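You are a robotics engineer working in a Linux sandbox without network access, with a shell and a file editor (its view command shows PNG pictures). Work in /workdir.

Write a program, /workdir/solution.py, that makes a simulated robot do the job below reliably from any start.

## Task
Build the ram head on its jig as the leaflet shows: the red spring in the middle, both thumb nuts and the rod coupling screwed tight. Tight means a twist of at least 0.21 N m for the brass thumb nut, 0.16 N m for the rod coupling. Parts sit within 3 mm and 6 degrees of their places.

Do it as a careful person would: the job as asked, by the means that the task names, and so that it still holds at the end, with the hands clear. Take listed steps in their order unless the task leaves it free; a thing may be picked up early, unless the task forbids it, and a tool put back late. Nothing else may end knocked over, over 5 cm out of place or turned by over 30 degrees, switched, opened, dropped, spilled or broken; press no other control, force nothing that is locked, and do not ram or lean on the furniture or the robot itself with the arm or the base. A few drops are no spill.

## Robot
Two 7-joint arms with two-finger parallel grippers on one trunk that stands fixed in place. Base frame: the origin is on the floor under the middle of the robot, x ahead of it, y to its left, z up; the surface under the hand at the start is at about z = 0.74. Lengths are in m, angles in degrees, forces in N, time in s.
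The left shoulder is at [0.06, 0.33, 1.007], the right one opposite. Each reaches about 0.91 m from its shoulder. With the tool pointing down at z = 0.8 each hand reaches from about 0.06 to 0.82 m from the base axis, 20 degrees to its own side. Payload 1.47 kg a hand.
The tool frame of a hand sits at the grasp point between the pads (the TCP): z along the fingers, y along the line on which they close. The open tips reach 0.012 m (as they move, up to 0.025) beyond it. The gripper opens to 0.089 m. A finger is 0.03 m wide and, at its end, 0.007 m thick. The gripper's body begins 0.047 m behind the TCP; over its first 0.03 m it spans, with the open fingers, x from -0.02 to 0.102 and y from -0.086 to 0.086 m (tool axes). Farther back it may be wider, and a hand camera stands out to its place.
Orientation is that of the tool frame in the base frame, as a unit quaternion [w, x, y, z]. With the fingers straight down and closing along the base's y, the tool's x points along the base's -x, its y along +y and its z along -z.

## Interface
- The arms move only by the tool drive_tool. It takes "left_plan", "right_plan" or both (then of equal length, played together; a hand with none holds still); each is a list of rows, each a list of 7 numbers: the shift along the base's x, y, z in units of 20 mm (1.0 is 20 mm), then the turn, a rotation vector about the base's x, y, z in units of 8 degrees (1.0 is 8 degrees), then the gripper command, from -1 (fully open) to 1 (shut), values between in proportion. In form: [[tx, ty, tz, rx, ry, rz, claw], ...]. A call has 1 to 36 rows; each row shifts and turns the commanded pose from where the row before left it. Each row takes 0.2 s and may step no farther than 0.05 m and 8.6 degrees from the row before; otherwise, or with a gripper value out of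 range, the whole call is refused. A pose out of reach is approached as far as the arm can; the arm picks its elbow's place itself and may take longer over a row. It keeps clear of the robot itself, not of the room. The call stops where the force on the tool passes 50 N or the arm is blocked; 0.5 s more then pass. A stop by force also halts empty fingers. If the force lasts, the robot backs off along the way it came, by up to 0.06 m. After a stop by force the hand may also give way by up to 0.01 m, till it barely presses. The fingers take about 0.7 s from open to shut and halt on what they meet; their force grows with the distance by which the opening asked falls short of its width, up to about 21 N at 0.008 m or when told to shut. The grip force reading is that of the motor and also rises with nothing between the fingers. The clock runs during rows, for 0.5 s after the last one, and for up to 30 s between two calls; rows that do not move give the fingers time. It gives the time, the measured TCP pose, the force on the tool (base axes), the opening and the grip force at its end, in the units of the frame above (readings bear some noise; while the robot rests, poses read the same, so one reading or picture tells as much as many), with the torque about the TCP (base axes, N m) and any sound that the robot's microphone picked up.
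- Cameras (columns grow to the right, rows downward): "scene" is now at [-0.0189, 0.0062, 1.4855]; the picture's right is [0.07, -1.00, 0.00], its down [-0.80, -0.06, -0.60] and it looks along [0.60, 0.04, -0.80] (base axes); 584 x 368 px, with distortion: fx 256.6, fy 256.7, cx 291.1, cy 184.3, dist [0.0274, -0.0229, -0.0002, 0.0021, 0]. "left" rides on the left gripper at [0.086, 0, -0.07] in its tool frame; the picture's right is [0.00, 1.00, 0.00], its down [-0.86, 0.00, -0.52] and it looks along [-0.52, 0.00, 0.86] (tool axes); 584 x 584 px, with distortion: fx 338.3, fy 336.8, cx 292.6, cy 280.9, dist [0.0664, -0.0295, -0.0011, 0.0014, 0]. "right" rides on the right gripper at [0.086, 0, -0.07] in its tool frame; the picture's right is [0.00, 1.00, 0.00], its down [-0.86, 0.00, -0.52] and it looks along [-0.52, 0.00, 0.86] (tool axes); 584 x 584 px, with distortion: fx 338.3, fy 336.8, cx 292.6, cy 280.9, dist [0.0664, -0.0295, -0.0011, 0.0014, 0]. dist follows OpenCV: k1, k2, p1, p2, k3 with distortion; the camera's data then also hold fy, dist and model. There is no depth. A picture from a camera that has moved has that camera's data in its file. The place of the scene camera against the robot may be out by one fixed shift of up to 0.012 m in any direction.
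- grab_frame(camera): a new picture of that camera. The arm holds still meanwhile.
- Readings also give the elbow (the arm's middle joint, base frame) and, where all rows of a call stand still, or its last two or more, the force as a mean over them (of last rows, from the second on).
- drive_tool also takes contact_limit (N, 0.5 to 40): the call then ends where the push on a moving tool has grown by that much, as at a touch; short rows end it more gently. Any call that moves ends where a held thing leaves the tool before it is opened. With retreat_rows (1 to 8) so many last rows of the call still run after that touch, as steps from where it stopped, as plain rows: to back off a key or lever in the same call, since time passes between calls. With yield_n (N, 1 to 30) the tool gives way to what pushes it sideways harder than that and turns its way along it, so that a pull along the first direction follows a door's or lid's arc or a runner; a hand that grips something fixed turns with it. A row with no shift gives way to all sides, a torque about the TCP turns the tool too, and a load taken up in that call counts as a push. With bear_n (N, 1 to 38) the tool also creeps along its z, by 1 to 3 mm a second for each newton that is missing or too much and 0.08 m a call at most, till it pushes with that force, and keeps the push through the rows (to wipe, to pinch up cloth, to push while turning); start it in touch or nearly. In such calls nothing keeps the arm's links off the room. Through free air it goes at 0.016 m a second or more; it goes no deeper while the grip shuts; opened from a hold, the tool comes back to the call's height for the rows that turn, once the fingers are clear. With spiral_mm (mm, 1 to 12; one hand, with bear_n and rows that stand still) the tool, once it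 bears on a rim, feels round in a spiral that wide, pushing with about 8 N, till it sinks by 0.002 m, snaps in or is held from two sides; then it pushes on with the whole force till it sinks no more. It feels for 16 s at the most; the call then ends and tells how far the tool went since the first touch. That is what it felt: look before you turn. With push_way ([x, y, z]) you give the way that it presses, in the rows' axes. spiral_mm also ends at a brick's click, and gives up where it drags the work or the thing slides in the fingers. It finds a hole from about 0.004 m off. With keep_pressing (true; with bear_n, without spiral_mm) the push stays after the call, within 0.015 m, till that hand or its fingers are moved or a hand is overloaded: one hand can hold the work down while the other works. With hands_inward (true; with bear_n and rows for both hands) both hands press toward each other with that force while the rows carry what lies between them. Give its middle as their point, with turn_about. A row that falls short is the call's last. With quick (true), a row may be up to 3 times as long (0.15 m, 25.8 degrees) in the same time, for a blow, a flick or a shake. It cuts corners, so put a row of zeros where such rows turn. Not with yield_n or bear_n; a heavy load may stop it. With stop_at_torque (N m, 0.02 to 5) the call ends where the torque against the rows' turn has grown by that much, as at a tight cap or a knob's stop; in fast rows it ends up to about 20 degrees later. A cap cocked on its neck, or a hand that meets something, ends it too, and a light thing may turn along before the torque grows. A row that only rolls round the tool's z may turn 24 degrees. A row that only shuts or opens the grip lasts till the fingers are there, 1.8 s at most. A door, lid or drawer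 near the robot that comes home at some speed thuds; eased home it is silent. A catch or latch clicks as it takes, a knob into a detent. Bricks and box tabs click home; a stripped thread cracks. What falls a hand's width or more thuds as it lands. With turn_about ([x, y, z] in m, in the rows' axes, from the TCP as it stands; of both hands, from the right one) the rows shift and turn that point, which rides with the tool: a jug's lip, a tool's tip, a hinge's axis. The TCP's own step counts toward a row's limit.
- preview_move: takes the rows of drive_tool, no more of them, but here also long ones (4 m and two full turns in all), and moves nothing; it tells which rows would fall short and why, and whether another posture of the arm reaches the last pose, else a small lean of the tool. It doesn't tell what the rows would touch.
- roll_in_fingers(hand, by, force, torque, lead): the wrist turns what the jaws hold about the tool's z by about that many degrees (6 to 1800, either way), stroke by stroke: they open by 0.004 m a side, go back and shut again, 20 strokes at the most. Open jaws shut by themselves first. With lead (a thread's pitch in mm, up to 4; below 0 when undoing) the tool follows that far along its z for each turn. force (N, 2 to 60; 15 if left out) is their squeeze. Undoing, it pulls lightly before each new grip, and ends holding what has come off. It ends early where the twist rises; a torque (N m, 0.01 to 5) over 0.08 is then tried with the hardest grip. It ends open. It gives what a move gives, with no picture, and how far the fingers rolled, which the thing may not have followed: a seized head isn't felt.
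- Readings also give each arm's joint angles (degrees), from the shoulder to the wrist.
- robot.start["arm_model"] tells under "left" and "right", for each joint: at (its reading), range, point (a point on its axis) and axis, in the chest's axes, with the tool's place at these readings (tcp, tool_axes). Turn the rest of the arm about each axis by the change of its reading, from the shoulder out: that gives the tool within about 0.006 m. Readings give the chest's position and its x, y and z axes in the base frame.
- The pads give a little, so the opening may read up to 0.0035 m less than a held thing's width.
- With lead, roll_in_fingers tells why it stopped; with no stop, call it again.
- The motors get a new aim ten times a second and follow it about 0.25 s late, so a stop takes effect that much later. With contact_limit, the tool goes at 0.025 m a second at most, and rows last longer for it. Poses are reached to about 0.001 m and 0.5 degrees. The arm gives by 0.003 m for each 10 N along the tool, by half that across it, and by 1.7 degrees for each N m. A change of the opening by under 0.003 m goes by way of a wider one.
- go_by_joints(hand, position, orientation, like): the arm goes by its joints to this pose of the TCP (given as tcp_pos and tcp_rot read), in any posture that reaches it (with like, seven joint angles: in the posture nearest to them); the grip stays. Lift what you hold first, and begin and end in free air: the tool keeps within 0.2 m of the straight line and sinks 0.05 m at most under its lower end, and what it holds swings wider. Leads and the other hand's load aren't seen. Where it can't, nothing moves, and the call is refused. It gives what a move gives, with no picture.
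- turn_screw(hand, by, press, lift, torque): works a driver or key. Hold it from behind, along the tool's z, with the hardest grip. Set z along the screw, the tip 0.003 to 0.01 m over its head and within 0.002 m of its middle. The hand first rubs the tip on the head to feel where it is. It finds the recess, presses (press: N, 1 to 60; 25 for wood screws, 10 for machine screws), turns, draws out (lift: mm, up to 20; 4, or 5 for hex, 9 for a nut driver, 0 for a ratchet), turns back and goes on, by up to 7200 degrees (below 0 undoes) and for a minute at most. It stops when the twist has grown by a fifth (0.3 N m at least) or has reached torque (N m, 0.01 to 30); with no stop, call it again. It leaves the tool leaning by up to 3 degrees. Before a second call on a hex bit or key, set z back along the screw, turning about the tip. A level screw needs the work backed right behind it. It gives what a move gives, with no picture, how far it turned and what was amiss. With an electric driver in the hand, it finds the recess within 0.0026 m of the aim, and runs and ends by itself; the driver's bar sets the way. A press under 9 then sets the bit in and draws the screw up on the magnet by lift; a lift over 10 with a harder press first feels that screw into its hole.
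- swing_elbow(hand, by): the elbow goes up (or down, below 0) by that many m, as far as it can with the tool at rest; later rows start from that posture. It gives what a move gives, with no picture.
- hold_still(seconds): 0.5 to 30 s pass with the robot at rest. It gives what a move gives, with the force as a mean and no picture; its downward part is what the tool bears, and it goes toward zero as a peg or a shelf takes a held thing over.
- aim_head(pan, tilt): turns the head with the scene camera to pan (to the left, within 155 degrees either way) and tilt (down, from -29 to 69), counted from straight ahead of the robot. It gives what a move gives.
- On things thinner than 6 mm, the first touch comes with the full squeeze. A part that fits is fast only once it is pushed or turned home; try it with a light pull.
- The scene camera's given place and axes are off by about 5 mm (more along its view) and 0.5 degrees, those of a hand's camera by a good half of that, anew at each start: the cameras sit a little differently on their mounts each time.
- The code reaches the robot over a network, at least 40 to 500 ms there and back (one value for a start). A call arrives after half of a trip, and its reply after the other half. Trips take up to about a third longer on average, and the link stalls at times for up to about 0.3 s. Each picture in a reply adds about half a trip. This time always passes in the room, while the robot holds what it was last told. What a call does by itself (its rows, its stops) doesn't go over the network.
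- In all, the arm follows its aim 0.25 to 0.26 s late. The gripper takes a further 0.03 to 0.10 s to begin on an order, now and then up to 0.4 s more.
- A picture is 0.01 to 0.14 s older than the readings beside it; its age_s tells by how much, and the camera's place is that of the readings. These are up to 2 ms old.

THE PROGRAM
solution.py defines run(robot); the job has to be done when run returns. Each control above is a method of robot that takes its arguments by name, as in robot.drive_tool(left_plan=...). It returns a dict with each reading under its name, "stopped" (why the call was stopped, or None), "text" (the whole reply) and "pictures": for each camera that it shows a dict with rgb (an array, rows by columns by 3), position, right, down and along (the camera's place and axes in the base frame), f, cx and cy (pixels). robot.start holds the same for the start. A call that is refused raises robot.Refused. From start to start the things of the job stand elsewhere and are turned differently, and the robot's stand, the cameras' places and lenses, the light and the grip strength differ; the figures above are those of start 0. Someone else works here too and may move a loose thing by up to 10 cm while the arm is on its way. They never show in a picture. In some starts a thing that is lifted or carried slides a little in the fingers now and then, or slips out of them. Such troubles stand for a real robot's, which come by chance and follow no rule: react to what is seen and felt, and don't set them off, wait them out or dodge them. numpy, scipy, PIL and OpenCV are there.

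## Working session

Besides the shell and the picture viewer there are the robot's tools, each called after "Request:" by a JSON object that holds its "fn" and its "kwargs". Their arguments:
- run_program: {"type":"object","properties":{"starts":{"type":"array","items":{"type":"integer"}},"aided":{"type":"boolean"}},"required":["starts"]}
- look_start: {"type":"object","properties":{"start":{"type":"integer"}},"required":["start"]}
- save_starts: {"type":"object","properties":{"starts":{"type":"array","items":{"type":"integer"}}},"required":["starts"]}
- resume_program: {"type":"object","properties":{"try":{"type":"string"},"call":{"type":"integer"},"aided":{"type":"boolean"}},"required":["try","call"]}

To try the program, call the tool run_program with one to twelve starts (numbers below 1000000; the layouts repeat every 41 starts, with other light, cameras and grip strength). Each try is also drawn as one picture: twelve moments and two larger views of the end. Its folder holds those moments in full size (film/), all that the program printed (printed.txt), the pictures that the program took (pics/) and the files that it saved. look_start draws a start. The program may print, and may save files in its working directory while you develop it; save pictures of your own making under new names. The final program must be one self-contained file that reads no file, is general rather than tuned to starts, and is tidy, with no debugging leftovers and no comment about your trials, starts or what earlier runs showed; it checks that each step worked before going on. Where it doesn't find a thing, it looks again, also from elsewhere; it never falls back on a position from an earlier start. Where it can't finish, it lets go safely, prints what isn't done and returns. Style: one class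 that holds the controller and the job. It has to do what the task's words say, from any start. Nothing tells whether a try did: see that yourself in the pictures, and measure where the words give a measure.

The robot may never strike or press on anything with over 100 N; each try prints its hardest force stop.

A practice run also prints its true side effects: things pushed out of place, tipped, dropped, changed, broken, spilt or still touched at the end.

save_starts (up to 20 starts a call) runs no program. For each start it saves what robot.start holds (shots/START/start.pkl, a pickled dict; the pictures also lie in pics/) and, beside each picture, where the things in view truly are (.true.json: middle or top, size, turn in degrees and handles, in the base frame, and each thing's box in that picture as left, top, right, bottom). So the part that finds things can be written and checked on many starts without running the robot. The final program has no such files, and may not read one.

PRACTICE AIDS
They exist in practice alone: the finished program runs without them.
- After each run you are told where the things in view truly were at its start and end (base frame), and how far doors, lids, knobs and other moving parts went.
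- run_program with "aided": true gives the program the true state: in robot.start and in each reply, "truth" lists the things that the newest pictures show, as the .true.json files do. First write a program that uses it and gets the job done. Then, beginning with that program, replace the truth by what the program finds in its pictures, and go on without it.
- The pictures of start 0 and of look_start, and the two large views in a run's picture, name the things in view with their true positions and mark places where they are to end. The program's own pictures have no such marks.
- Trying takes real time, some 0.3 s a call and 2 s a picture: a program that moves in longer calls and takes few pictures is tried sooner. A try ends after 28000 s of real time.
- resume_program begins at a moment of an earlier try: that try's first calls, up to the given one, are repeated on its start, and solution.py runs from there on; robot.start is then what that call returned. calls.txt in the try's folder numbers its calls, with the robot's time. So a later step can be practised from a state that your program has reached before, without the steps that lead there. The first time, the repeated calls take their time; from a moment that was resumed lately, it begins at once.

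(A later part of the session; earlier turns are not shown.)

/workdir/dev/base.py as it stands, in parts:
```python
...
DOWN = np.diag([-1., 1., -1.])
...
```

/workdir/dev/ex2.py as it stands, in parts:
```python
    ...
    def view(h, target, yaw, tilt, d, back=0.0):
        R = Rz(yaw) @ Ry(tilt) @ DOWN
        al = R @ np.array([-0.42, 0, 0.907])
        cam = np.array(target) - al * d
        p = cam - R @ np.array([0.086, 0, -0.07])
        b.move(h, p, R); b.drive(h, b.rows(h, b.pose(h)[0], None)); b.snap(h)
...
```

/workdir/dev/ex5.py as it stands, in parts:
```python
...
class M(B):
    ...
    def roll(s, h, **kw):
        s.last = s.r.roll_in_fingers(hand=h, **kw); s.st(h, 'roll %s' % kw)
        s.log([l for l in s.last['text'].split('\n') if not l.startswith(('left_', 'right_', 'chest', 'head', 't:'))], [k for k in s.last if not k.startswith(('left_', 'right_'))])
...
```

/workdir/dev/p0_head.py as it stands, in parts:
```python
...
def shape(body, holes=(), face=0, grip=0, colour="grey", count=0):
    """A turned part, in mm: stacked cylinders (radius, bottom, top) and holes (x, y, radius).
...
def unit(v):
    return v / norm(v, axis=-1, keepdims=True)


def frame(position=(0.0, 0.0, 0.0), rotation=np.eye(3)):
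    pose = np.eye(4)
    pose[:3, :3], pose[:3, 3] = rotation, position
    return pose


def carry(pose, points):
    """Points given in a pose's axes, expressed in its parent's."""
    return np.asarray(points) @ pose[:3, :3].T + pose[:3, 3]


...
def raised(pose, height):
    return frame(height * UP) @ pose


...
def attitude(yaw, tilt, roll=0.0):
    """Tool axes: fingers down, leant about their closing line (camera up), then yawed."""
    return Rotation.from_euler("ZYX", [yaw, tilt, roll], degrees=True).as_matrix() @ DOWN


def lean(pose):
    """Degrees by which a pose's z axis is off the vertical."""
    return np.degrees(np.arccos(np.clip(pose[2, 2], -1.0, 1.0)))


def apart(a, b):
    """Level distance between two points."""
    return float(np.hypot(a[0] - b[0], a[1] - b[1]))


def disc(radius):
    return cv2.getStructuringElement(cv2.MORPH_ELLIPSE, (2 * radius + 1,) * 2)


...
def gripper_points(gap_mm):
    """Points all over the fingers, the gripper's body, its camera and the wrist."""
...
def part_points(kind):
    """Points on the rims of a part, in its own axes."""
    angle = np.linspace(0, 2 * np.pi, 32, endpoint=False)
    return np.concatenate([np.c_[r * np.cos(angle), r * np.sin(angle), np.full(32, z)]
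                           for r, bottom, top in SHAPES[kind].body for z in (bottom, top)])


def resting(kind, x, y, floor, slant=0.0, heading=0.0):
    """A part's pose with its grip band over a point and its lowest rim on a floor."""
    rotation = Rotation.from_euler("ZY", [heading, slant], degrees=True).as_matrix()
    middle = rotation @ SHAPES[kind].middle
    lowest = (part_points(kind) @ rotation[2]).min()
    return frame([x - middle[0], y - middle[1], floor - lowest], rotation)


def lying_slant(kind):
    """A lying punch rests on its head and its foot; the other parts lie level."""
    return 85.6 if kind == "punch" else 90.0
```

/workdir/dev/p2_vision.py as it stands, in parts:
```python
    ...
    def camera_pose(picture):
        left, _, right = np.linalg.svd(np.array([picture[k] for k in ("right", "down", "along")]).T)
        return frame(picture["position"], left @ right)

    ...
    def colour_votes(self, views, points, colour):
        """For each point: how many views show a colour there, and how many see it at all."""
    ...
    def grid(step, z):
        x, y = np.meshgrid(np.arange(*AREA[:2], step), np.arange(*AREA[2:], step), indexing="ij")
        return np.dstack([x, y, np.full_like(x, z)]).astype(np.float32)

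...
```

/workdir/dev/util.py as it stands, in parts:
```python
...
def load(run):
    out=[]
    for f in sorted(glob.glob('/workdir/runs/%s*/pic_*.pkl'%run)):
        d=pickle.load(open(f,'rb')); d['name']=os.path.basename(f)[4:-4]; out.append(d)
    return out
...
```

View /tmp/m2.png

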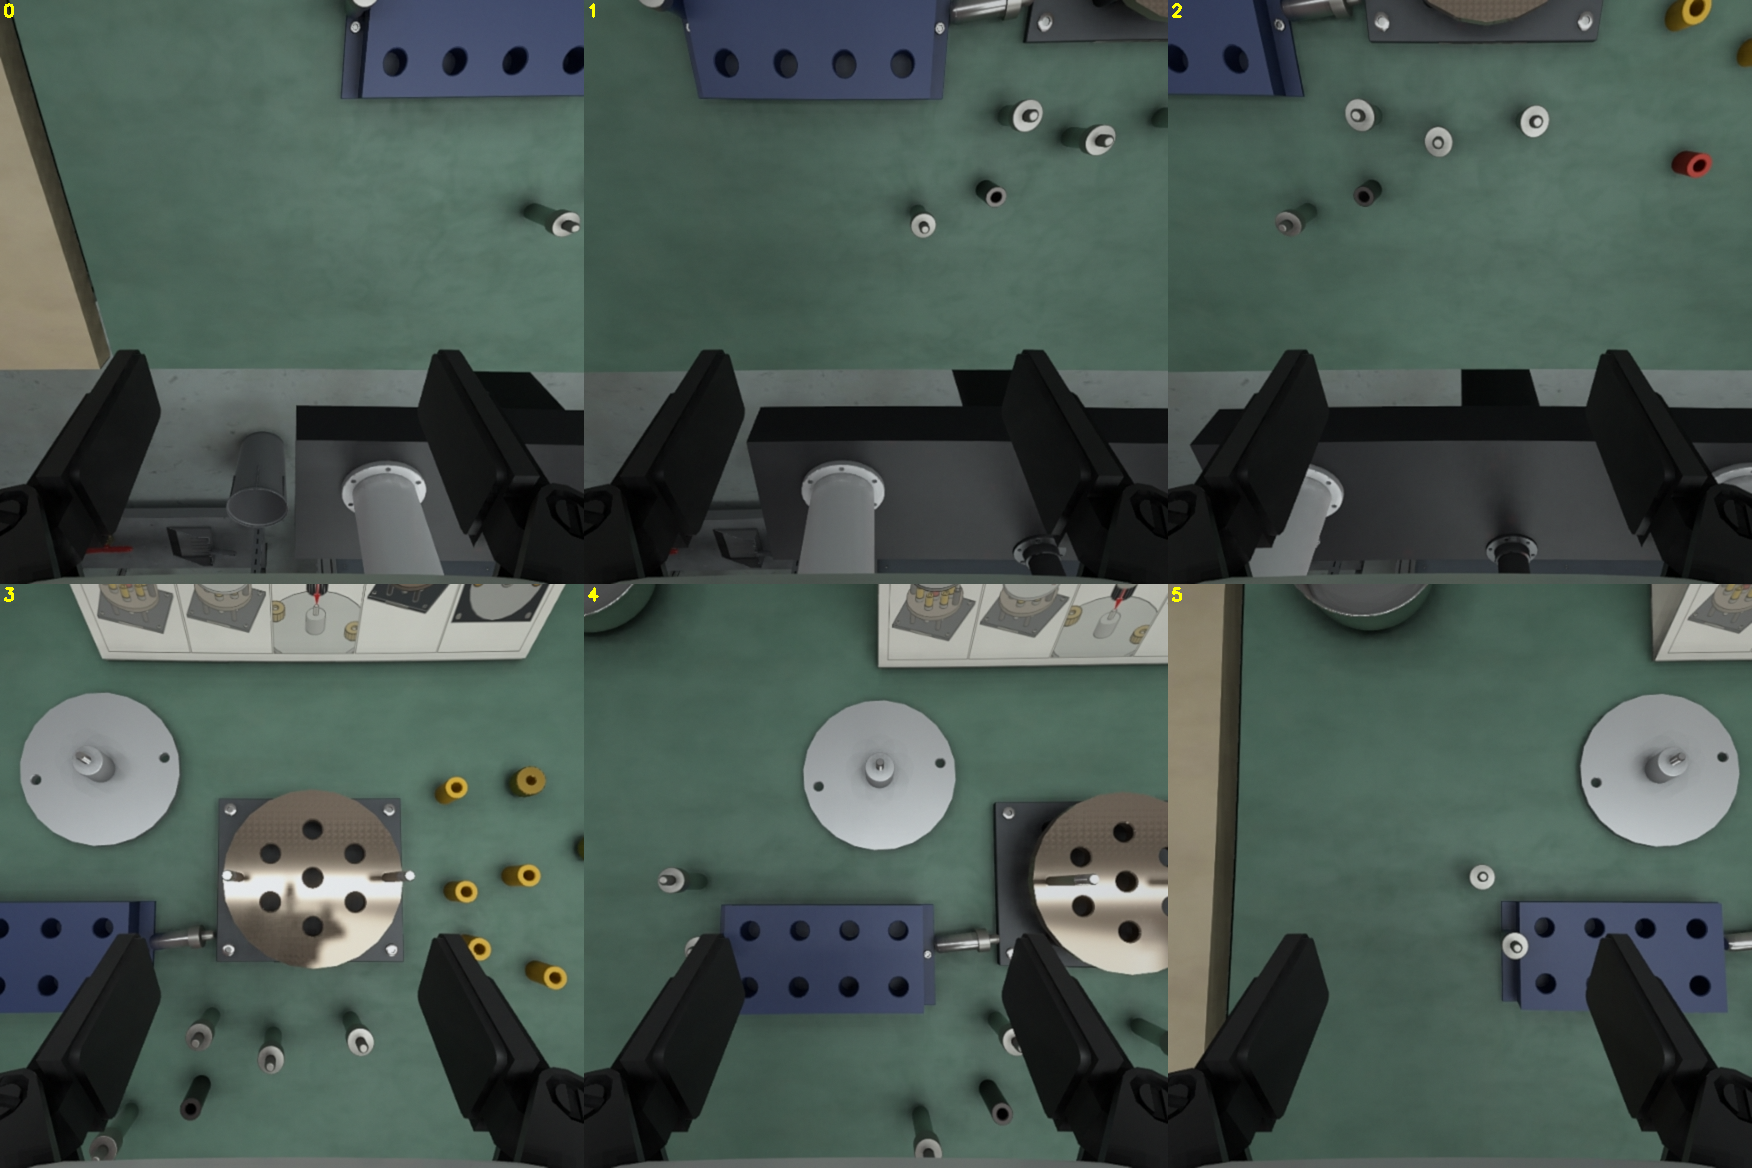

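```bash
cd /workdir; cut -c1-420 runs/009_start0/log.txt; echo; grep -n -A1 "roll\|nut" runs/007_start0/log.txt | cut -c1-330 | tail -50; cat runs/009_start0/printed.txt | tail -30 | cut -c1-600
```

```text
 pre t 445.7 [ 0.646  -0.2696  0.8044] err [ 0.  -0.9  0.9] lean [2.8 1.3] F [0.3, -0.2, 0.0] T [0.01, 0.01, -0.01] gap 0.0408 0.1 None
 down t 448.0 [ 0.6464 -0.2682  0.7683] err [ 0.4  0.5 -0.2] lean [2.8 1.3] F [-0.1, 1.1, 0.9] T [0.03, 0.01, -0.01] gap 0.0406 0.0 None
 shut t 449.3 [ 0.6463 -0.2683  0.7685] err [0.3 0.4 0. ] lean [2.8 1.3] F [-0.1, 0.0, 0.8] T [0.0, 0.0, 0.0] gap 0.0276 20.8 None
 up t 451.3 [ 0.647  -0.2681  0.9315]  lean [2.8 1.4] F [0.4, 0.3, -0.9] T [-0.02, 0.02, 0.04] gap 0.0276 21.3 None
nut a t 454.4 [ 0.6112 -0.0921  0.9002] err [ 0.2 -1.1  0.2] lean [2.7 1. ] F [0.1, 0.3, -0.7] T [0.0, -0.01, -0.03] gap 0.0276 20.9 None
nut b t 455.7 [ 0.6106 -0.0919  0.8904] err [-0.4 -0.9  1.4] lean [2.7 1. ] F [0.2, -0.9, -0.1] T [0.03, 0.02, -0.02] gap 0.0276 20.4 None
nut b t 456.9 [ 0.6111 -0.09    0.8811] err [0.1 1.  0.1] lean [2.7 1. ] F [0.7, 0.2, -0.5] T [0.01, -0.01, -0.02] gap 0.0276 21.3 None
nut in t 458.3 [ 0.6115 -0.0894  0.8766] err [ 0.5  1.6 10.6] lean [2.7 1. ] F [-0.5, 0.2, -0.7] T [0.02, 0.0, 0.01] gap 0.0273 20.9 stopped in row 1 (right hand): the force on the tool changed by as much as was asked; the commanded pose now lies on the row's line, as far along as the tool got
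on J7 3.2 t 460.2 [ 0.6117 -0.09    0.8765]  lean [2.7 1. ] F [0.6, 0.6, -1.1] T [-0.02, 0.0, -0.03] gap 0.0273 21.1 None
spiral t 471.4 [ 0.6111 -0.0913  0.869 ]  lean [3.5 1.2] F [-0.2, -1.2, -0.2] T [-0.05, 0.01, -0.02] gap 0.0265 21.4 stopped in row 3 (right hand): it sank and bears again, or is held from two sides; the commanded pose is now the measured one
 the first touch: [-0.0004, -0.0001, -0.0006]
chest position: [0.0, 0.0002, 1.007]
chest axes: [[1.0, 0.0, 0.0], [0.0, 1.0, 0.0], [0.0, 0.0, 1.0]]
head pan, tilt: [4.3, 53.2]
stopped in row 3 (right hand): it sank and bears again, or is held from two sides; the commanded pose is now the measured one
bear depth 9.0 t 473.4 [ 0.6111 -0.0913  0.869 ]  lean [3.6 1.3] F [-2.1, -2.2, 4.5] T [-0.05, 0.11, -0.01] gap 0.0265 21.4 None
roll {'by': 1800, 'lead': 1.25, 'torque': 0.25, 'force': 60} t 541.9 [ 0.6097 -0.0916  0.8654]  lean [3.9 0.5] F [0.0, 0.0, -0.7] T [-0.04, -0.01, 0.05] gap 0.0411 0.2 None
['fingers rolled: 1080.0', 'strokes: 7'] ['stopped', 'text', 't', 'chest position', 'chest axes', 'head pan, tilt', 'fingers rolled', 'strokes', 'truth', 'pictures']
roll {'by': 1800, 'lead': 1.25, 'torque': 0.25, 'force': 60} t 607.2 [ 0.6095 -0.0915  0.8614]  lean [3.8 0.2] F [0.3, 0.3, 0.0] T [0.02, -0.01, 0.02] gap 0.0411 0.0 None
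['fingers rolled: 900.0', 'strokes: 6'] ['stopped', 'text', 't', 'chest position', 'chest axes', 'head pan, tilt', 'fingers rolled', 'strokes', 'truth', 'pictures']
roll {'by': 1800, 'lead': 1.25, 'torque': 0.25, 'force': 60} t 642.7 [ 0.609  -0.0916  0.8609]  lean [ 3.9 -0.1] F [-0.1, -0.2, 0.3] T [0.02, 0.03, 0.01] gap 0.0411 0.1 the twist at the wrist rose to the torque asked for
['fingers rolled: 184.0', 'strokes: 4', 'stopped: the twist at the wrist rose to the torque asked for'] ['stopped', 'text', 't', 'chest position', 'chest axes', 'head pan, tilt', 'fingers rolled', 'strokes', 'truth', 'pictures']
  probe [0.34, 0.27, 0.19, 0.21, 0.23, 0.14, 0.13, 0.15] 0.0279 40.0
  probe [0.14, 0.13, 0.15, 0.15, 0.11, 0.13, 0.09, 0.07] 0.0281 46.6
  probe [0.14, 0.09, 0.07, -0.01, 0.06, 0.01, 0.01, 0.1] 0.0277 53.4
  probe [-0.03, 0.0, 0.05, 0.13, 0.1, 0.17, 0.19, 0.28] 0.0276 59.6
  probe [0.08, 0.17, 0.21, 0.24, 0.25, 0.27, 0.19, 0.28] 0.028 66.2
stop_at_torque J7 63.0 t 708.4 [ 0.6082 -0.0912  0.861 ]  lean [ 3.6 -0.5] F [2.5, 1.4, -0.2] T [0.03, -0.06, 0.01] gap 0.0275 20.5 stopped in row 2 (right hand): the torque grew by the amount asked; the commanded pose is now the measured one
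["right joints allow a turn about the tool's z of: [140.0, -270.0]", 'stopped in row 2 (right hand): the torque grew by the amount asked; the commanded pose is now the measured one']
 pre t 720.6 [ 0.7495 -0.2058  0.8027] err [-1.5 -0.5 -0.8] lean [0.2 0.2] F [-0.6, -0.2, -0.5] T [0.0, 0.0, 0.01] gap 0.0405 0.0 None
 down t 722.8 [ 0.751  -0.2064  0.7684] err [ 0.  -1.1 -0.1] lean [0.2 0.2] F [0.2, 0.8, 0.0] T [-0.03, 0.01, 0.01] gap 0.0405 0.1 None
 shut t 724.3 [ 0.7508 -0.2064  0.768 ] err [-0.2 -1.1 -0.5] lean [0.2 0.2] F [-0.5, 0.3, -0.1] T [0.01, 0.02, -0.01] gap 0.027 20.9 None
 up t 726.3 [ 0.7497 -0.2048  0.9308]  lean [0.2 0.2] F [0.3, 0.4, -0.1] T [0.0, 0.02, 0.0] gap 0.027 20.2 None
nut a t 731.4 [0.6095 0.0329 0.9006] err [0.4 0.8 1.1] lean [ 0.1 -0.1] F [0.0, 0.3, 0.0] T [0.05, 0.04, 0.03] gap 0.027 20.9 None
nut b t 732.5 [0.6084 0.0329 0.8894] err [-0.6  0.8  0.9] lean [ 0.2 -0.1] F [0.2, -0.1, -0.8] T [-0.02, -0.01, -0.02] gap 0.027 20.8 None
nut b t 733.5 [0.6078 0.0313 0.8795] err [-1.3 -0.9 -1. ] lean [ 0.1 -0.1] F [-0.5, -0.7, 0.0] T [-0.01, 0.0, 0.01] gap 0.027 20.7 None
nut in t 735.1 [0.6089 0.0318 0.8702] err [-0.2 -0.4  4.7] lean [ 0.1 -0.1] F [-0.2, 0.1, 0.5] T [-0.01, -0.01, 0.03] gap 0.027 20.4 stopped in row 1 (right hand): the force on the tool changed by as much as was asked; the commanded pose now lies on the row's line, as far along as the tool got
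on J7 12.4 t 737.0 [0.6089 0.0318 0.8702]  lean [ 0.1 -0.1] F [-0.3, 0.7, 0.0] T [0.05, -0.04, 0.0] gap 0.027 21.3 None
bear depth 7.4 t 739.0 [0.6089 0.0318 0.8701]  lean [ 0.1 -0.1] F [-2.3, -1.5, 4.1] T [0.0, 0.09, -0.01] gap 0.027 21.1 None
roll {'by': 1800, 'lead': 1.25, 'torque': 0.25, 'force': 60} t 806.7 [0.6102 0.0318 0.867 ]  lean [-0.6  0.6] F [0.2, 0.1, -0.3] T [-0.04, -0.01, 0.0] gap 0.0415 0.1 None
['fingers rolled: 1060.0', 'strokes: 7'] ['stopped', 'text', 't', 'chest position', 'chest axes', 'head pan, tilt', 'fingers rolled', 'strokes', 'truth', 'pictures']
roll {'by': 1800, 'lead': 1.25, 'torque': 0.25, 'force': 60} t 871.8 [0.6102 0.032  0.8648]  lean [-0.1  0.5] F [0.7, 0.2, 0.5] T [0.01, 0.0, 0.03] gap 0.0415 0.0 None
['fingers rolled: 900.0', 'strokes: 6'] ['stopped', 'text', 't', 'chest position', 'chest axes', 'head pan, tilt', 'fingers rolled', 'strokes', 'truth', 'pictures']
roll {'by': 1800, 'lead': 1.25, 'torque': 0.25, 'force': 60} t 940.0 [0.6093 0.0314 0.8631]  lean [-0.2  0.2] F [0.1, 0.2, -0.2] T [-0.01, -0.02, 0.02] gap 0.0415 0.1 the twist at the wrist rose to the torque asked for
['fingers rolled: 325.0', 'strokes: 8', 'stopped: the twist at the wrist rose to the torque asked for'] ['stopped', 'text', 't', 'chest position', 'chest axes', 'head pan, tilt', 'fingers rolled', 'strokes', 'truth', 'pictures']
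  probe [0.22, 0.16, 0.1, 0.2, 0.18, 0.17, 0.09, 0.09] 0.0278 -5.1
  probe [0.19, 0.17, 0.15, 0.12, 0.14, 0.06, 0.07, 0.04] 0.0276 1.6
  probe [0.12, 0.08, 0.06, 0.04, -0.04, 0.03, 0.1, 0.17] 0.027 7.9
  probe [0.01, 0.08, 0.16, 0.22, 0.26, 0.22, 0.28, 0.25] 0.0274 14.0
  probe [0.26, 0.2, 0.26, 0.22, 0.18, 0.13, 0.19, 0.18] 0.0279 20.9
stop_at_torque J7 40.1 t 1006.2 [0.6096 0.0322 0.8635]  lean [-0.1  0.3] F [3.3, 2.4, 0.4] T [-0.04, -0.02, 0.17] gap 0.0272 20.8 stopped in row 10 (right hand): the torque grew by the amount asked; the commanded pose is now the measured one
["right joints allow a turn about the tool's z of: [150.0, -230.0]", 'stopped in row 10 (right hand): the torque grew by the amount asked; the commanded pose is now the measured one']

178:nut a t 465.2 [ 0.6104 -0.0909  0.9025] err [0.3 0.7 1.3] lean [0.1 0.4] F [-0.8, -0.1, -0.7] T [0.03, -0.01, -0.01] gap 0.0281 21.2 None
179:nut b t 467.0 [ 0.6098 -0.0918  0.8904] err [-0.3 -0.2  0.2] lean [0.1 0.4] F [0.9, 0.2, -0.9] T [-0.04, 0.01, -0.01] gap 0.0281 20.7 None
180:nut b t 468.1 [ 0.61   -0.0903  0.8816] err [-0.1  1.3 -0.6] lean [0.1 0.4] F [1.3, 0.1, -0.2] T [0.01, -0.02, -0.01] gap 0.0281 21.6 None
181:nut in t 469.3 [ 0.6102 -0.0922  0.8725] err [ 0.1 -0.6 -0.7] lean [0.1 0.4] F [1.0, 0.7, -0.8] T [0.03, -0.02, -0.02] gap 0.0281 20.9 None
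182:roll {'by': 1440, 'lead': 1.25, 'torque': 0.28} t 532.0 [ 0.6101 -0.0915  0.868 ]  lean [ 0.4 -0.1] F [0.6, -1.1, -1.4] T [0.0, 0.02, 0.0] gap 0.0421 0.0 None
183:['fingers rolled: 1090.0', 'strokes: 7'] ['stopped', 'text', 't', 'chest position', 'chest axes', 'head pan, tilt', 'fingers rolled', 'strokes', 'truth', 'pictures']
184:roll {'by': 1440, 'lead': 1.25, 'torque': 0.28} t 601.9 [ 0.61   -0.0917  0.8641]  lean [ 0.4 -0.1] F [0.0, -0.6, -0.5] T [0.0, 0.01, 0.01] gap 0.0421 0.0 None
185:['fingers rolled: 1060.0', 'strokes: 7'] ['stopped', 'text', 't', 'chest position', 'chest axes', 'head pan, tilt', 'fingers rolled', 'strokes', 'truth', 'pictures']
186:roll {'by': 1440, 'lead': 1.25, 'torque': 0.28} t 637.9 [ 0.61   -0.0917  0.8638]  lean [ 0.5 -0.3] F [-0.5, 0.3, -0.1] T [-0.01, 0.02, -0.03] gap 0.0416 0.0 the twist at the wrist rose to the torque asked for
187:['fingers rolled: 276.0', 'strokes: 4', 'stopped: the twist at the wrist rose to the torque asked for'] ['stopped', 'text', 't', 'chest position', 'chest axes', 'head pan, tilt', 'fingers rolled', 'strokes', 'truth', 'pictures']
188- pre t 648.2 [ 0.7489 -0.2051  0.8006] err [-2.1  0.2 -3.4] lean [ 0.1 -0.3] F [-0.7, 0.4, 0.0] T [-0.03, -0.01, -0.01] gap 0.041 0.0 None
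--
192:nut a t 658.3 [0.6105 0.032  0.9021] err [ 0.4 -0.5  1.3] lean [-0.   0.1] F [-0.1, 0.1, 0.0] T [0.02, -0.03, -0.03] gap 0.0275 21.4 None
193:nut b t 660.1 [0.6093 0.0335 0.8894] err [-0.8  1.  -0.4] lean [-0.   0.1] F [0.2, -0.4, -0.6] T [-0.02, 0.04, -0.02] gap 0.0275 20.4 None
194:nut b t 661.2 [0.6096 0.0325 0.8803] err [-0.5 -0.  -1.5] lean [-0.   0.1] F [0.5, -0.3, -0.7] T [0.03, -0.03, -0.01] gap 0.0275 20.9 None
195:nut in t 662.9 [0.6108 0.0325 0.8718] err [ 0.7 -0.  -1. ] lean [-0.   0.1] F [-0.9, -0.2, 0.4] T [-0.05, 0.01, 0.0] gap 0.0275 20.6 stopped in row 1 (right hand): the force on the tool changed by as much as was asked; the commanded pose now lies on the row's line, as far along as the tool got
196:roll {'by': 1440, 'lead': 1.25, 'torque': 0.28} t 725.1 [0.61   0.0319 0.8698]  lean [-0.7  0.1] F [0.4, -0.3, 0.1] T [-0.03, -0.01, -0.02] gap 0.0416 0.0 None
197:['fingers rolled: 1060.0', 'strokes: 7'] ['stopped', 'text', 't', 'chest position', 'chest axes', 'head pan, tilt', 'fingers rolled', 'strokes', 'truth', 'pictures']
198:roll {'by': 1440, 'lead': 1.25, 'torque': 0.28} t 794.5 [0.6102 0.0325 0.8658]  lean [-0.3  0.4] F [-0.1, -0.5, 0.5] T [0.02, 0.04, 0.01] gap 0.0416 0.1 None
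199:['fingers rolled: 1080.0', 'strokes: 7'] ['stopped', 'text', 't', 'chest position', 'chest axes', 'head pan, tilt', 'fingers rolled', 'strokes', 'truth', 'pictures']
200:roll {'by': 1440, 'lead': 1.25, 'torque': 0.28} t 868.5 [0.6092 0.0324 0.8642]  lean [-0.2  0. ] F [-0.6, -0.5, -0.7] T [0.02, -0.01, -0.03] gap 0.0416 0.0 None
201:['fingers rolled: 650.0', 'strokes: 8'] ['stopped', 'text', 't', 'chest position', 'chest axes', 'head pan, tilt', 'fingers rolled', 'strokes', 'truth', 'pictures']
202:roll {'by': 1440, 'lead': 1.25, 'torque': 0.28} t 944.5 [0.6099 0.0319 0.864 ]  lean [0.1 0.2] F [0.8, 0.8, 0.5] T [-0.05, 0.01, 0.0] gap 0.0421 0.1 the twist at the wrist rose to the torque asked for
203:['fingers rolled: 776.0', 'strokes: 9', 'stopped: the twist at the wrist rose to the torque asked for'] ['stopped', 'text', 't', 'chest position', 'chest axes', 'head pan, tilt', 'fingers rolled', 'strokes', 'truth', 'pictures']
204- pre t 956.7 [ 0.7383 -0.3839  0.8017] err [-2.2  0.2 -2.3] lean [0.1 0.1] F [0.0, 0.0, -0.2] T [-0.02, -0.02, -0.01] gap 0.0441 0.1 None
--
208:nut a t 966.6 [ 0.6089 -0.0307  0.9223] err [ 0.1 -0.4  0.9] lean [0.1 0.3] F [-0.3, -0.2, -1.0] T [-0.02, 0.02, -0.02] gap 0.0298 20.3 None
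209:nut b t 967.7 [ 0.6083 -0.0307  0.9102] err [-0.5 -0.4 -0.2] lean [0.1 0.3] F [-0.5, 0.0, -1.0] T [-0.06, -0.01, 0.03] gap 0.0298 21.0 None
210:nut b t 968.8 [ 0.6096 -0.0291  0.9015] err [ 0.8  1.2 -0.9] lean [0.1 0.3] F [0.1, 0.2, -1.0] T [0.02, -0.01, -0.01] gap 0.0298 21.3 None
211:nut in t 970.2 [ 0.6092 -0.0301  0.8985] err [0.4 0.2 5.1] lean [-0.1  0.2] F [0.3, -0.7, -1.4] T [-0.01, 0.01, -0.02] gap 0.0298 21.0 stopped in row 1 (right hand): the force on the tool changed by as much as was asked; the commanded pose now lies on the row's line, as far along as the tool got
212:roll {'by': 1440, 'lead': 1.25, 'torque': 0.28} t 1034.0 [ 0.6093 -0.0295  0.8959]  lean [ 0.3 -0.2] F [0.3, 0.0, -1.0] T [-0.01, 0.0, 0.02] gap 0.0449 0.1 None
213:['fingers rolled: 1070.0', 'strokes: 7'] ['stopped', 'text', 't', 'chest position', 'chest axes', 'head pan, tilt', 'fingers rolled', 'strokes', 'truth', 'pictures']
214:roll {'by': 1440, 'lead': 1.25, 'torque': 0.28} t 1095.3 [ 0.6091 -0.0296  0.893 ]  lean [-0.2 -0.8] F [0.6, 0.1, -0.2] T [0.01, -0.01, -0.02] gap 0.0449 0.2 None
215:['fingers rolled: 900.0', 'strokes: 6'] ['stopped', 'text', 't', 'chest position', 'chest axes', 'head pan, tilt', 'fingers rolled', 'strokes', 'truth', 'pictures']
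216:roll {'by': 1440, 'lead': 1.25, 'torque': 0.28} t 1153.3 [ 0.6094 -0.0295  0.8914]  lean [-0.8 -0.6] F [0.7, 0.4, -0.7] T [0.01, 0.01, 0.03] gap 0.0445 0.0 the twist at the wrist rose to the torque asked for
217:['fingers rolled: 425.0', 'strokes: 6', 'stopped: the twist at the wrist rose to the torque asked for'] ['stopped', 'text', 't', 'chest position', 'chest axes', 'head pan, tilt', 'fingers rolled', 'strokes', 'truth', 'pictures']
```

```bash
cd /workdir; cat runs/009_start0/pics/309_right.json; echo; sed -n '305,312p' runs/009_start0/calls.txt | cut -c1-250; df -h /workdir | tail -1; du -sh runs/009_start0/pics; python3 --version; python3 -c "import cv2,numpy,scipy;print(cv2.__version__,numpy.__version__,scipy.__version__)"
```

```text
{"position": [0.6858, -0.0601, 0.9453], "right": [0.3751, -0.927, 0.0039], "down": [-0.8239, -0.3314, 0.4599], "along": [-0.425, -0.1757, -0.888], "f": 338.3, "cx": 292.6, "cy": 280.9, "fy": 336.8, "dist": [0.0664, -0.0295, -0.0011, 0.0014, 0], "model": "radial", "age_s": 0.031}
305 686.9 s drive_tool
306 688.0 s drive_tool
307 689.0 s drive_tool
308 690.1 s drive_tool
309 691.2 s drive_tool
310 692.5 s drive_tool
311 693.6 s drive_tool
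312 694.9 s drive_tool
/dev/vda        252G  1.7G   80G   3% /
2.3M	runs/009_start0/pics
Python 3.13.15
4.12.0 2.3.5 1.16.1
```

```bash
cd /workdir/dev; cat > p1_motion.py <<'EOF'


class RamHeadBuilder:
    """The robot's controller and its job. A step that goes wrong raises RuntimeError.

    Parts and seats are records with a kind and a pose; a pose's origin is the part's foot.
    A hold is a part's pose in the tool's axes.
    """

    def __init__(self, robot):
        self.robot, self.readings = robot, robot.start
        self.camera_in_tool = {
            hand: inv(self.tool(hand)) @ self.camera_pose(robot.start["pictures"][hand]) for hand in SIDE}
        self.mount_error = {hand: np.eye(4) for hand in SIDE}
        self.opening = dict.fromkeys(SIDE, FULL_GAP)
        self.mat = {}
        self.jig, self.bench = None, BENCH_Z
        self.relief = np.full(self.grid(MM, 0.0).shape[:2], BENCH_Z, np.float32)
        self.bare = None
        self.loose, self.seats = [], []
        self.load = None
        self.hand = None
        self.scans = 0

    @property
    def fitted(self):
        return [seat for seat in self.seats if seat.filled]

    # ------------------------------------------------------------------ moving

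    def tool(self, hand):
        w, x, y, z = self.readings[f"{hand}_tcp_rot"]
        return frame(self.readings[f"{hand}_tcp_pos"], Rotation.from_quat([x, y, z, w]).as_matrix())

    def gap(self, hand):
        return self.readings[f"{hand}_finger_gap"]

    def stance(self, hand, pose=None):
        """A tool pose, by default the present one, as x, y, z, yaw, tilt and roll.

        The yaw is counted so that going straight between stances keeps the wrist in its range.
        """
        wrist = self.readings[f"{hand}_joint angles"][6] if pose is None else 0.0
        pose = self.tool(hand) if pose is None else pose
        angles = Rotation.from_matrix(pose[:3, :3] @ DOWN).as_euler("ZYX", degrees=True)
        near = bearing(hand, pose[:3, 3]) + SIDE[hand] * (wrist + 180)
        angles[0] += 360 * round((near - angles[0]) / 360)
        return np.r_[pose[:3, 3], angles]

    @staticmethod
    def waypoints(stances, stride):
        """Tool poses along straight lines through stances, each within a row of the last."""
        way = [stances[0]]
        for goal in stances[1:]:
            change = goal - way[-1]
            count = int(np.ceil(max(norm(change[:3]) / stride, norm(change[3:]) / 7.8, 1)))
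            way += list(np.linspace(way[-1], goal, count + 1)[1:])
        return np.array([frame(stance[:3], attitude(*stance[3:])) for stance in way])

    def command(self, control, **arguments):
        """Use a control of the robot; returns why it stopped early, if it did."""
        self.readings = getattr(self.robot, control)(**arguments)
        if self.load and self.gap(self.load.hand) < 0.7 * SHAPES[self.load.kind].width:
            self.load = None
            raise RuntimeError("the part slipped out of the fingers")
        return self.readings["stopped"]

    def play(self, hand, steps, **options):
        """Drive a hand by steps, each a shift in m and a rotation vector in degrees."""
        claw = float(np.clip(1 - 2 * self.opening[hand] / FULL_GAP, -1, 1))
        rows = [[*np.round(step / np.repeat([0.02, 8.0], 3), 4).tolist(), claw] for step in steps]
        for first in range(0, len(rows), 36):
            stopped = self.command("drive_tool", **{f"{hand}_plan": rows[first:first + 36]}, **options)
            if stopped:
                return stopped
        return None

    def drive(self, hand, stances, stride=40 * MM, **options):
        poses = self.waypoints([self.stance(hand), *stances], stride)
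        turns = Rotation.from_matrix(poses[1:, :3, :3] @ np.swapaxes(poses[:-1, :3, :3], 1, 2))
        return self.play(hand, np.c_[np.diff(poses[:, :3, 3], axis=0), turns.as_rotvec(degrees=True)],
                         **options)

    def move(self, hand, *stances):
        """Move through free air, and make sure that the hand has arrived."""
        for _ in range(2):
            stopped = self.drive(hand, stances)
            if stopped:
                raise RuntimeError(f"the {hand} arm was stopped: {stopped}")
            miss, stances = self.stance(hand) - stances[-1], stances[-1:]
            if norm(miss[:3]) < 8 * MM and norm(miss[3:]) < 3:
                return
        raise RuntimeError(f"the {hand} arm fell short of its goal")

    def feel(self, hand, position, limit):
        """Shift the tool slowly to a position; true if a push of `limit` N ended the move."""
        goal = np.r_[position, self.stance(hand)[3:]]
        return self.drive(hand, [goal], stride=20 * MM, contact_limit=limit) is not None

    def rise(self, hand, height):
        """Go straight up to a height, unless the hand is there already."""
        stance = self.stance(hand)
        if stance[2] < height - 3 * MM:
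            stance[2] = height
            self.move(hand, stance)

    def set_fingers(self, hand, opening):
        self.opening[hand] = opening
        self.play(hand, np.zeros((1, 6)))

    def travel(self, hand, goal, opening=None):
        """Take a hand to a pose: straight up, across over all that is on the way, and down."""
        start, goal = self.stance(hand), self.stance(hand, goal)
        body = gripper_points(round(max(self.gap(hand), opening or 0.0) / MM))
        if self.load and self.load.hand == hand:
            body = np.r_[body, carry(self.load.hold, part_points(self.load.kind))]
        ground = np.maximum(cv2.dilate(self.terrain(), disc(12)), self.bench + SHAPES["punch"].height + 4 * MM)
        middle = (start + goal) / 2
        inward = np.r_[unit(SHOULDER[hand][:2] - middle[:2]), np.zeros(4)]
        ways = []
        for pull in (0.0, 0.05, 0.12, 0.2):
            way = np.array([start, middle + pull * inward, goal])
            poses = self.waypoints(way, 20 * MM)
            cruise = (poses[:, 2, 3] - self.headroom(poses, body, [ground])[0]).max() + 8 * MM
            way[:, 2] = np.maximum(way[:, 2], cruise)
            overreach = max(0.0, -arm_reach(hand, self.waypoints(way, 20 * MM))[0].min())
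            ways.append((cruise + 0.3 * pull + 20 * overreach, way))
        way = min(ways, key=lambda option: option[0])[1]
        self.rise(hand, way[0, 2])
        self.opening[hand] = self.opening[hand] if opening is None else opening
        self.move(hand, *way[1:])
        if way[2, 2] > goal[2] + 3 * MM and self.drive(hand, [goal], stride=20 * MM, contact_limit=8):
            raise RuntimeError(f"the {hand} hand met something on its way down")

    def park(self, hand):
        side = SIDE[hand]
        self.travel(hand, frame([0.33, 0.45 * side, 1.05], attitude(90 * side, 0)))

    def engage(self, hand):
        """Make a hand the working one; the other gets out of its way."""
        if self.hand != hand:
            self.park(next(other for other in SIDE if other != hand))
            self.hand = hand

EOF
cat > p3_plan.py <<'EOF'

    # ------------------------------------------------------------------ the map of the bench

    def cells(self, points):
        """Indices into the millimetre maps for points in the base frame."""
        index = ((points[..., :2] - np.float32([AREA[0], AREA[2]])) / MM + 0.5).astype(np.int32)
        return tuple(np.clip(index[..., i], 0, size - 1) for i, size in enumerate(self.relief.shape))

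    def stamp(self, heights, points):
        """Raise a height map to the top of a convex body that is given by points."""
        rows, columns = self.cells(points)
        patch = heights[rows.min():rows.max() + 1, columns.min():columns.max() + 1]
        hull = cv2.convexHull(np.c_[columns - columns.min(), rows - rows.min()])
        inside = cv2.fillConvexPoly(np.zeros(patch.shape, np.uint8), hull, 1) > 0
        patch[inside] = np.maximum(patch[inside], points[:, 2].max())

    def stamp_parts(self, heights, parts):
        for part in parts:
            for rims in np.split(carry(part.pose, part_points(part.kind)), len(SHAPES[part.kind].body)):
                self.stamp(heights, rims)
        return heights

    def terrain(self, without=None):
        """The height of everything on the bench."""
        return self.stamp_parts(self.relief.copy(), [p for p in self.loose + self.fitted if p is not without])

    def map_bench(self, views):
        """Map where the mat is bare, and the heights of the jig, the rack and what is behind."""
        step, size = 4 * MM, self.relief.shape[::-1]

        def share(colour, height):
            shown, seen = self.colour_votes(views, self.grid(step, self.bench + height), colour)
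            return cv2.resize(shown / (seen + 0.5), size)

        x, y = np.moveaxis(self.grid(MM, 0.0)[..., :2] - self.jig[:2, 3], -1, 0)
        parts = self.stamp_parts(np.zeros_like(self.relief), self.loose) > 0
        covered = ((share("mat", 0.0) < 0.2) & ~parts).view(np.uint8)
        covered = cv2.morphologyEx(covered, cv2.MORPH_OPEN, disc(20))
        behind = (x > FOOT_HALF + 25 * MM) & (covered > 0)
        leaflet = behind & (abs(y) < LEAFLET_HALF)
        slope = LEAFLET_SLOPE * (np.cumsum(leaflet, axis=0) * MM + 10 * MM)
        heights = np.where(leaflet, np.minimum(slope, LEAFLET_TOP), CROCKERY_TOP * behind)
        self.relief = (self.bench + heights).astype(np.float32)
        self.bare = covered == 0

        blue = cv2.morphologyEx((share("blue", RACK_TOP / 2) > 0.5).view(np.uint8), cv2.MORPH_OPEN, disc(6))
        for contour in cv2.findContours(blue & ~behind, cv2.RETR_EXTERNAL, cv2.CHAIN_APPROX_SIMPLE)[0]:
            corners = cv2.boxPoints(cv2.minAreaRect(contour))[:, ::-1] * MM + [AREA[0], AREA[2]]
            self.stamp(self.relief, np.c_[corners, np.full(4, self.bench + RACK_TOP)])
        foot = [(a * FOOT_HALF, b * FOOT_HALF, FOOT_TOP) for a in (1, -1) for b in (1, -1)]
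        self.stamp(self.relief, carry(self.jig, foot))
        self.stamp_parts(self.relief, [Record(kind="guide", pose=self.jig)] + [
            Record(kind="stud", pose=self.jig @ frame([*stud, 0.0])) for stud in STUDS])

    def headroom(self, tools, body, terrains):
        """For each terrain and tool pose: how far above it the lowest of some points stays."""
        tools = tools.astype(np.float32)
        points = body.astype(np.float32) @ np.swapaxes(tools[:, :3, :3], 1, 2) + tools[:, None, :3, 3]
        cells = self.cells(points)
        return [(points[..., 2] - terrain[cells]).min(1) for terrain in terrains]

    def free_spots(self, kind, terrain):
        """Roomy places on the mat, near the middle between the arms, to set a part down."""
        free = (terrain < self.bench + MM) & self.bare
        room = cv2.distanceTransform(free.view(np.uint8), cv2.DIST_L2, 5)[::10, ::10] * MM
        room -= SHAPES[kind].radius
        points = self.grid(MM, 0.0)[::10, ::10, :2]
        merit = np.where(room > 30 * MM, np.minimum(room, 0.09), -np.inf)
        merit -= 0.25 * norm(points - HANDOVER, axis=2)
        spots = []
        while len(spots) < 5 and merit.max() > -np.inf:
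            spots.append(points.reshape(-1, 2)[merit.argmax()])
            merit[norm(points - spots[-1], axis=2) < 0.08] = -np.inf
        return spots

    # ------------------------------------------------------------------ planning

    def surroundings(self, without=None):
        """The terrain, widened by the clearances that the gripper needs and that it likes."""
        terrain = self.terrain(without)
        return [cv2.dilate(terrain, disc(width)) for width in (2, 4, 7)]

    def rate(self, hand, tools, lift, opening, terrains):
        """The cost of working at each of some tool poses and `lift` above them; inf if it can't."""
        (low, able), (high, able_above) = (arm_reach(hand, raised(tools, h)) for h in (0.0, lift))
        spare = np.minimum(low, high)
        able &= able_above & (spare > 3 * MM)
        cost = np.where(able, 0.1 * np.maximum(18 - spare / MM, 0), np.inf)
        if able.any():
            rooms = self.headroom(tools[able], gripper_points(round(opening / MM)), terrains)
            for room, penalty in zip(rooms, (np.inf, 1.3, 0.7)):
                cost[able] += np.where(room < 1.9 * MM, penalty, 0.0)
        return cost

    def rate_placing(self, hand, kind, target, hold, terrains):
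        """Tool poses that put a held part at a target, turned any way, and their costs."""
        tools = target.pose @ spins(lean(target.pose)) @ inv(hold)
        cost = self.rate(hand, tools, target.lift, SHAPES[kind].width + target.play, terrains)
        if target.twist:
            upright = -tools[:, 2, 2] > np.cos(np.radians(5.1))
            centred = abs(carry(hold, SHAPES[kind].middle)[0]) < 2 * MM
            cost[~(upright & centred)] = np.inf
            cost += 0.5 * (1 - (tools[:, :2, 0] @ unit(target.pose[:2, 3] - SHOULDER[hand][:2])))
        return tools, cost

    def plan(self, kind, pose, target, terrains, bound=np.inf):
        """The cheapest way to take a part from a pose to a target, if it costs under a bound."""
        best = None
        hands = [hand for hand in SIDE
                 if max(apart(p[:3, 3], SHOULDER[hand]) for p in (pose, target.pose)) < 0.88]
        for base, hold in grips(kind, round(lean(pose) / 5) * 5):
            if base >= bound:
                break
            for hand in hands:
                puts, put_costs = self.rate_placing(hand, kind, target, hold, terrains)
                if base + put_costs.min() >= bound:
                    continue
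                picks = pose @ spins(lean(pose)) @ inv(hold)
                costs = self.rate(hand, picks, HOVER, SHAPES[kind].width + PICK_PLAY, terrains)
                here, there = (wrist_turn(hand, tools) for tools in (picks, puts))
                now = wrist_turn(hand, self.tool(hand)[None]) if hand == self.hand else 0.0
                costs += base + 0.5 * (hand != self.hand) + 0.003 * abs(here - now)
                costs = costs[:, None] + put_costs + 0.002 * abs(here[:, None] - there)
                if target.keyed:
                    costs[np.subtract.outer(*map(np.arange, costs.shape)) % (len(puts) // 2) > 0] = np.inf
                if costs.min() < bound:
                    i, j = np.unravel_index(costs.argmin(), costs.shape)
                    bound = costs.min()
                    best = Record(hand=hand, pick=picks[i], put=puts[j], hold=hold, target=target, cost=bound)
        return best

    def stopover(self, kind, spot, slant=0.0, heading=0.0):
        """A target on the bench."""
        return Record(kind=kind, pose=resting(kind, *spot, self.bench, slant, heading), lift=HOVER,
                      play=PICK_PLAY, twist=None, keyed=False, on_jig=False)

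    def detour(self, part, seat, terrains, bound):
        """The first move of a way to a seat by a stop on the bench.

        A stop lets the other hand or a better grip take over. A part that has fallen over is
        stood up there, or first laid down where there is room to stand it up.
        """
        kind, best = part.kind, None
        spots = self.free_spots(kind, terrains[0])
        for spot in spots:
            stop = self.stopover(kind, spot)
            onward = self.plan(kind, stop.pose, seat, terrains, min(bound - STOP_COST, 9.0))
            first = onward and self.plan(kind, part.pose, stop, terrains, bound - STOP_COST - onward.cost)
            if first:
                best, bound = first, first.cost + onward.cost + STOP_COST - 0.3
        if best or lean(part.pose) < 45:
            return best
        for spot, heading in itertools.product(spots, range(0, 360, 45)):
            stop = self.stopover(kind, spot, lying_slant(kind), heading)
            first = self.plan(kind, part.pose, stop, terrains, 9.0)
            if first and self.plan(kind, stop.pose, self.stopover(kind, spot), terrains, 9.0):
                return first
        return None

    def choose(self, seat):
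        """The loose part to take next for a seat, and the move to make with it."""
        parts = sorted((part for part in self.loose if part.kind == seat.kind), key=lambda part: (
            lean(part.pose) > 45, part.failures, apart(part.pose[:3, 3], seat.pose[:3, 3])))
        parts = [part for part in parts if lean(part.pose) < 45] or parts
        best, bound = None, np.inf
        for part in parts:
            if lean(part.pose) < 45:
                penalty = 2.0 * part.failures
                move = self.plan(part.kind, part.pose, seat, self.surroundings(part), min(bound - penalty, 9.0))
                if move:
                    best, bound = (part, move), move.cost + penalty
        if bound > STOP_COST + 1.5:
            for part in parts:
                move = self.detour(part, seat, self.surroundings(part), bound)
                if move:
                    return part, move
        if not best:
            raise RuntimeError(f"no way was found to bring a {seat.kind} to its seat")
        return best
EOF
```

```text
(no output)
```

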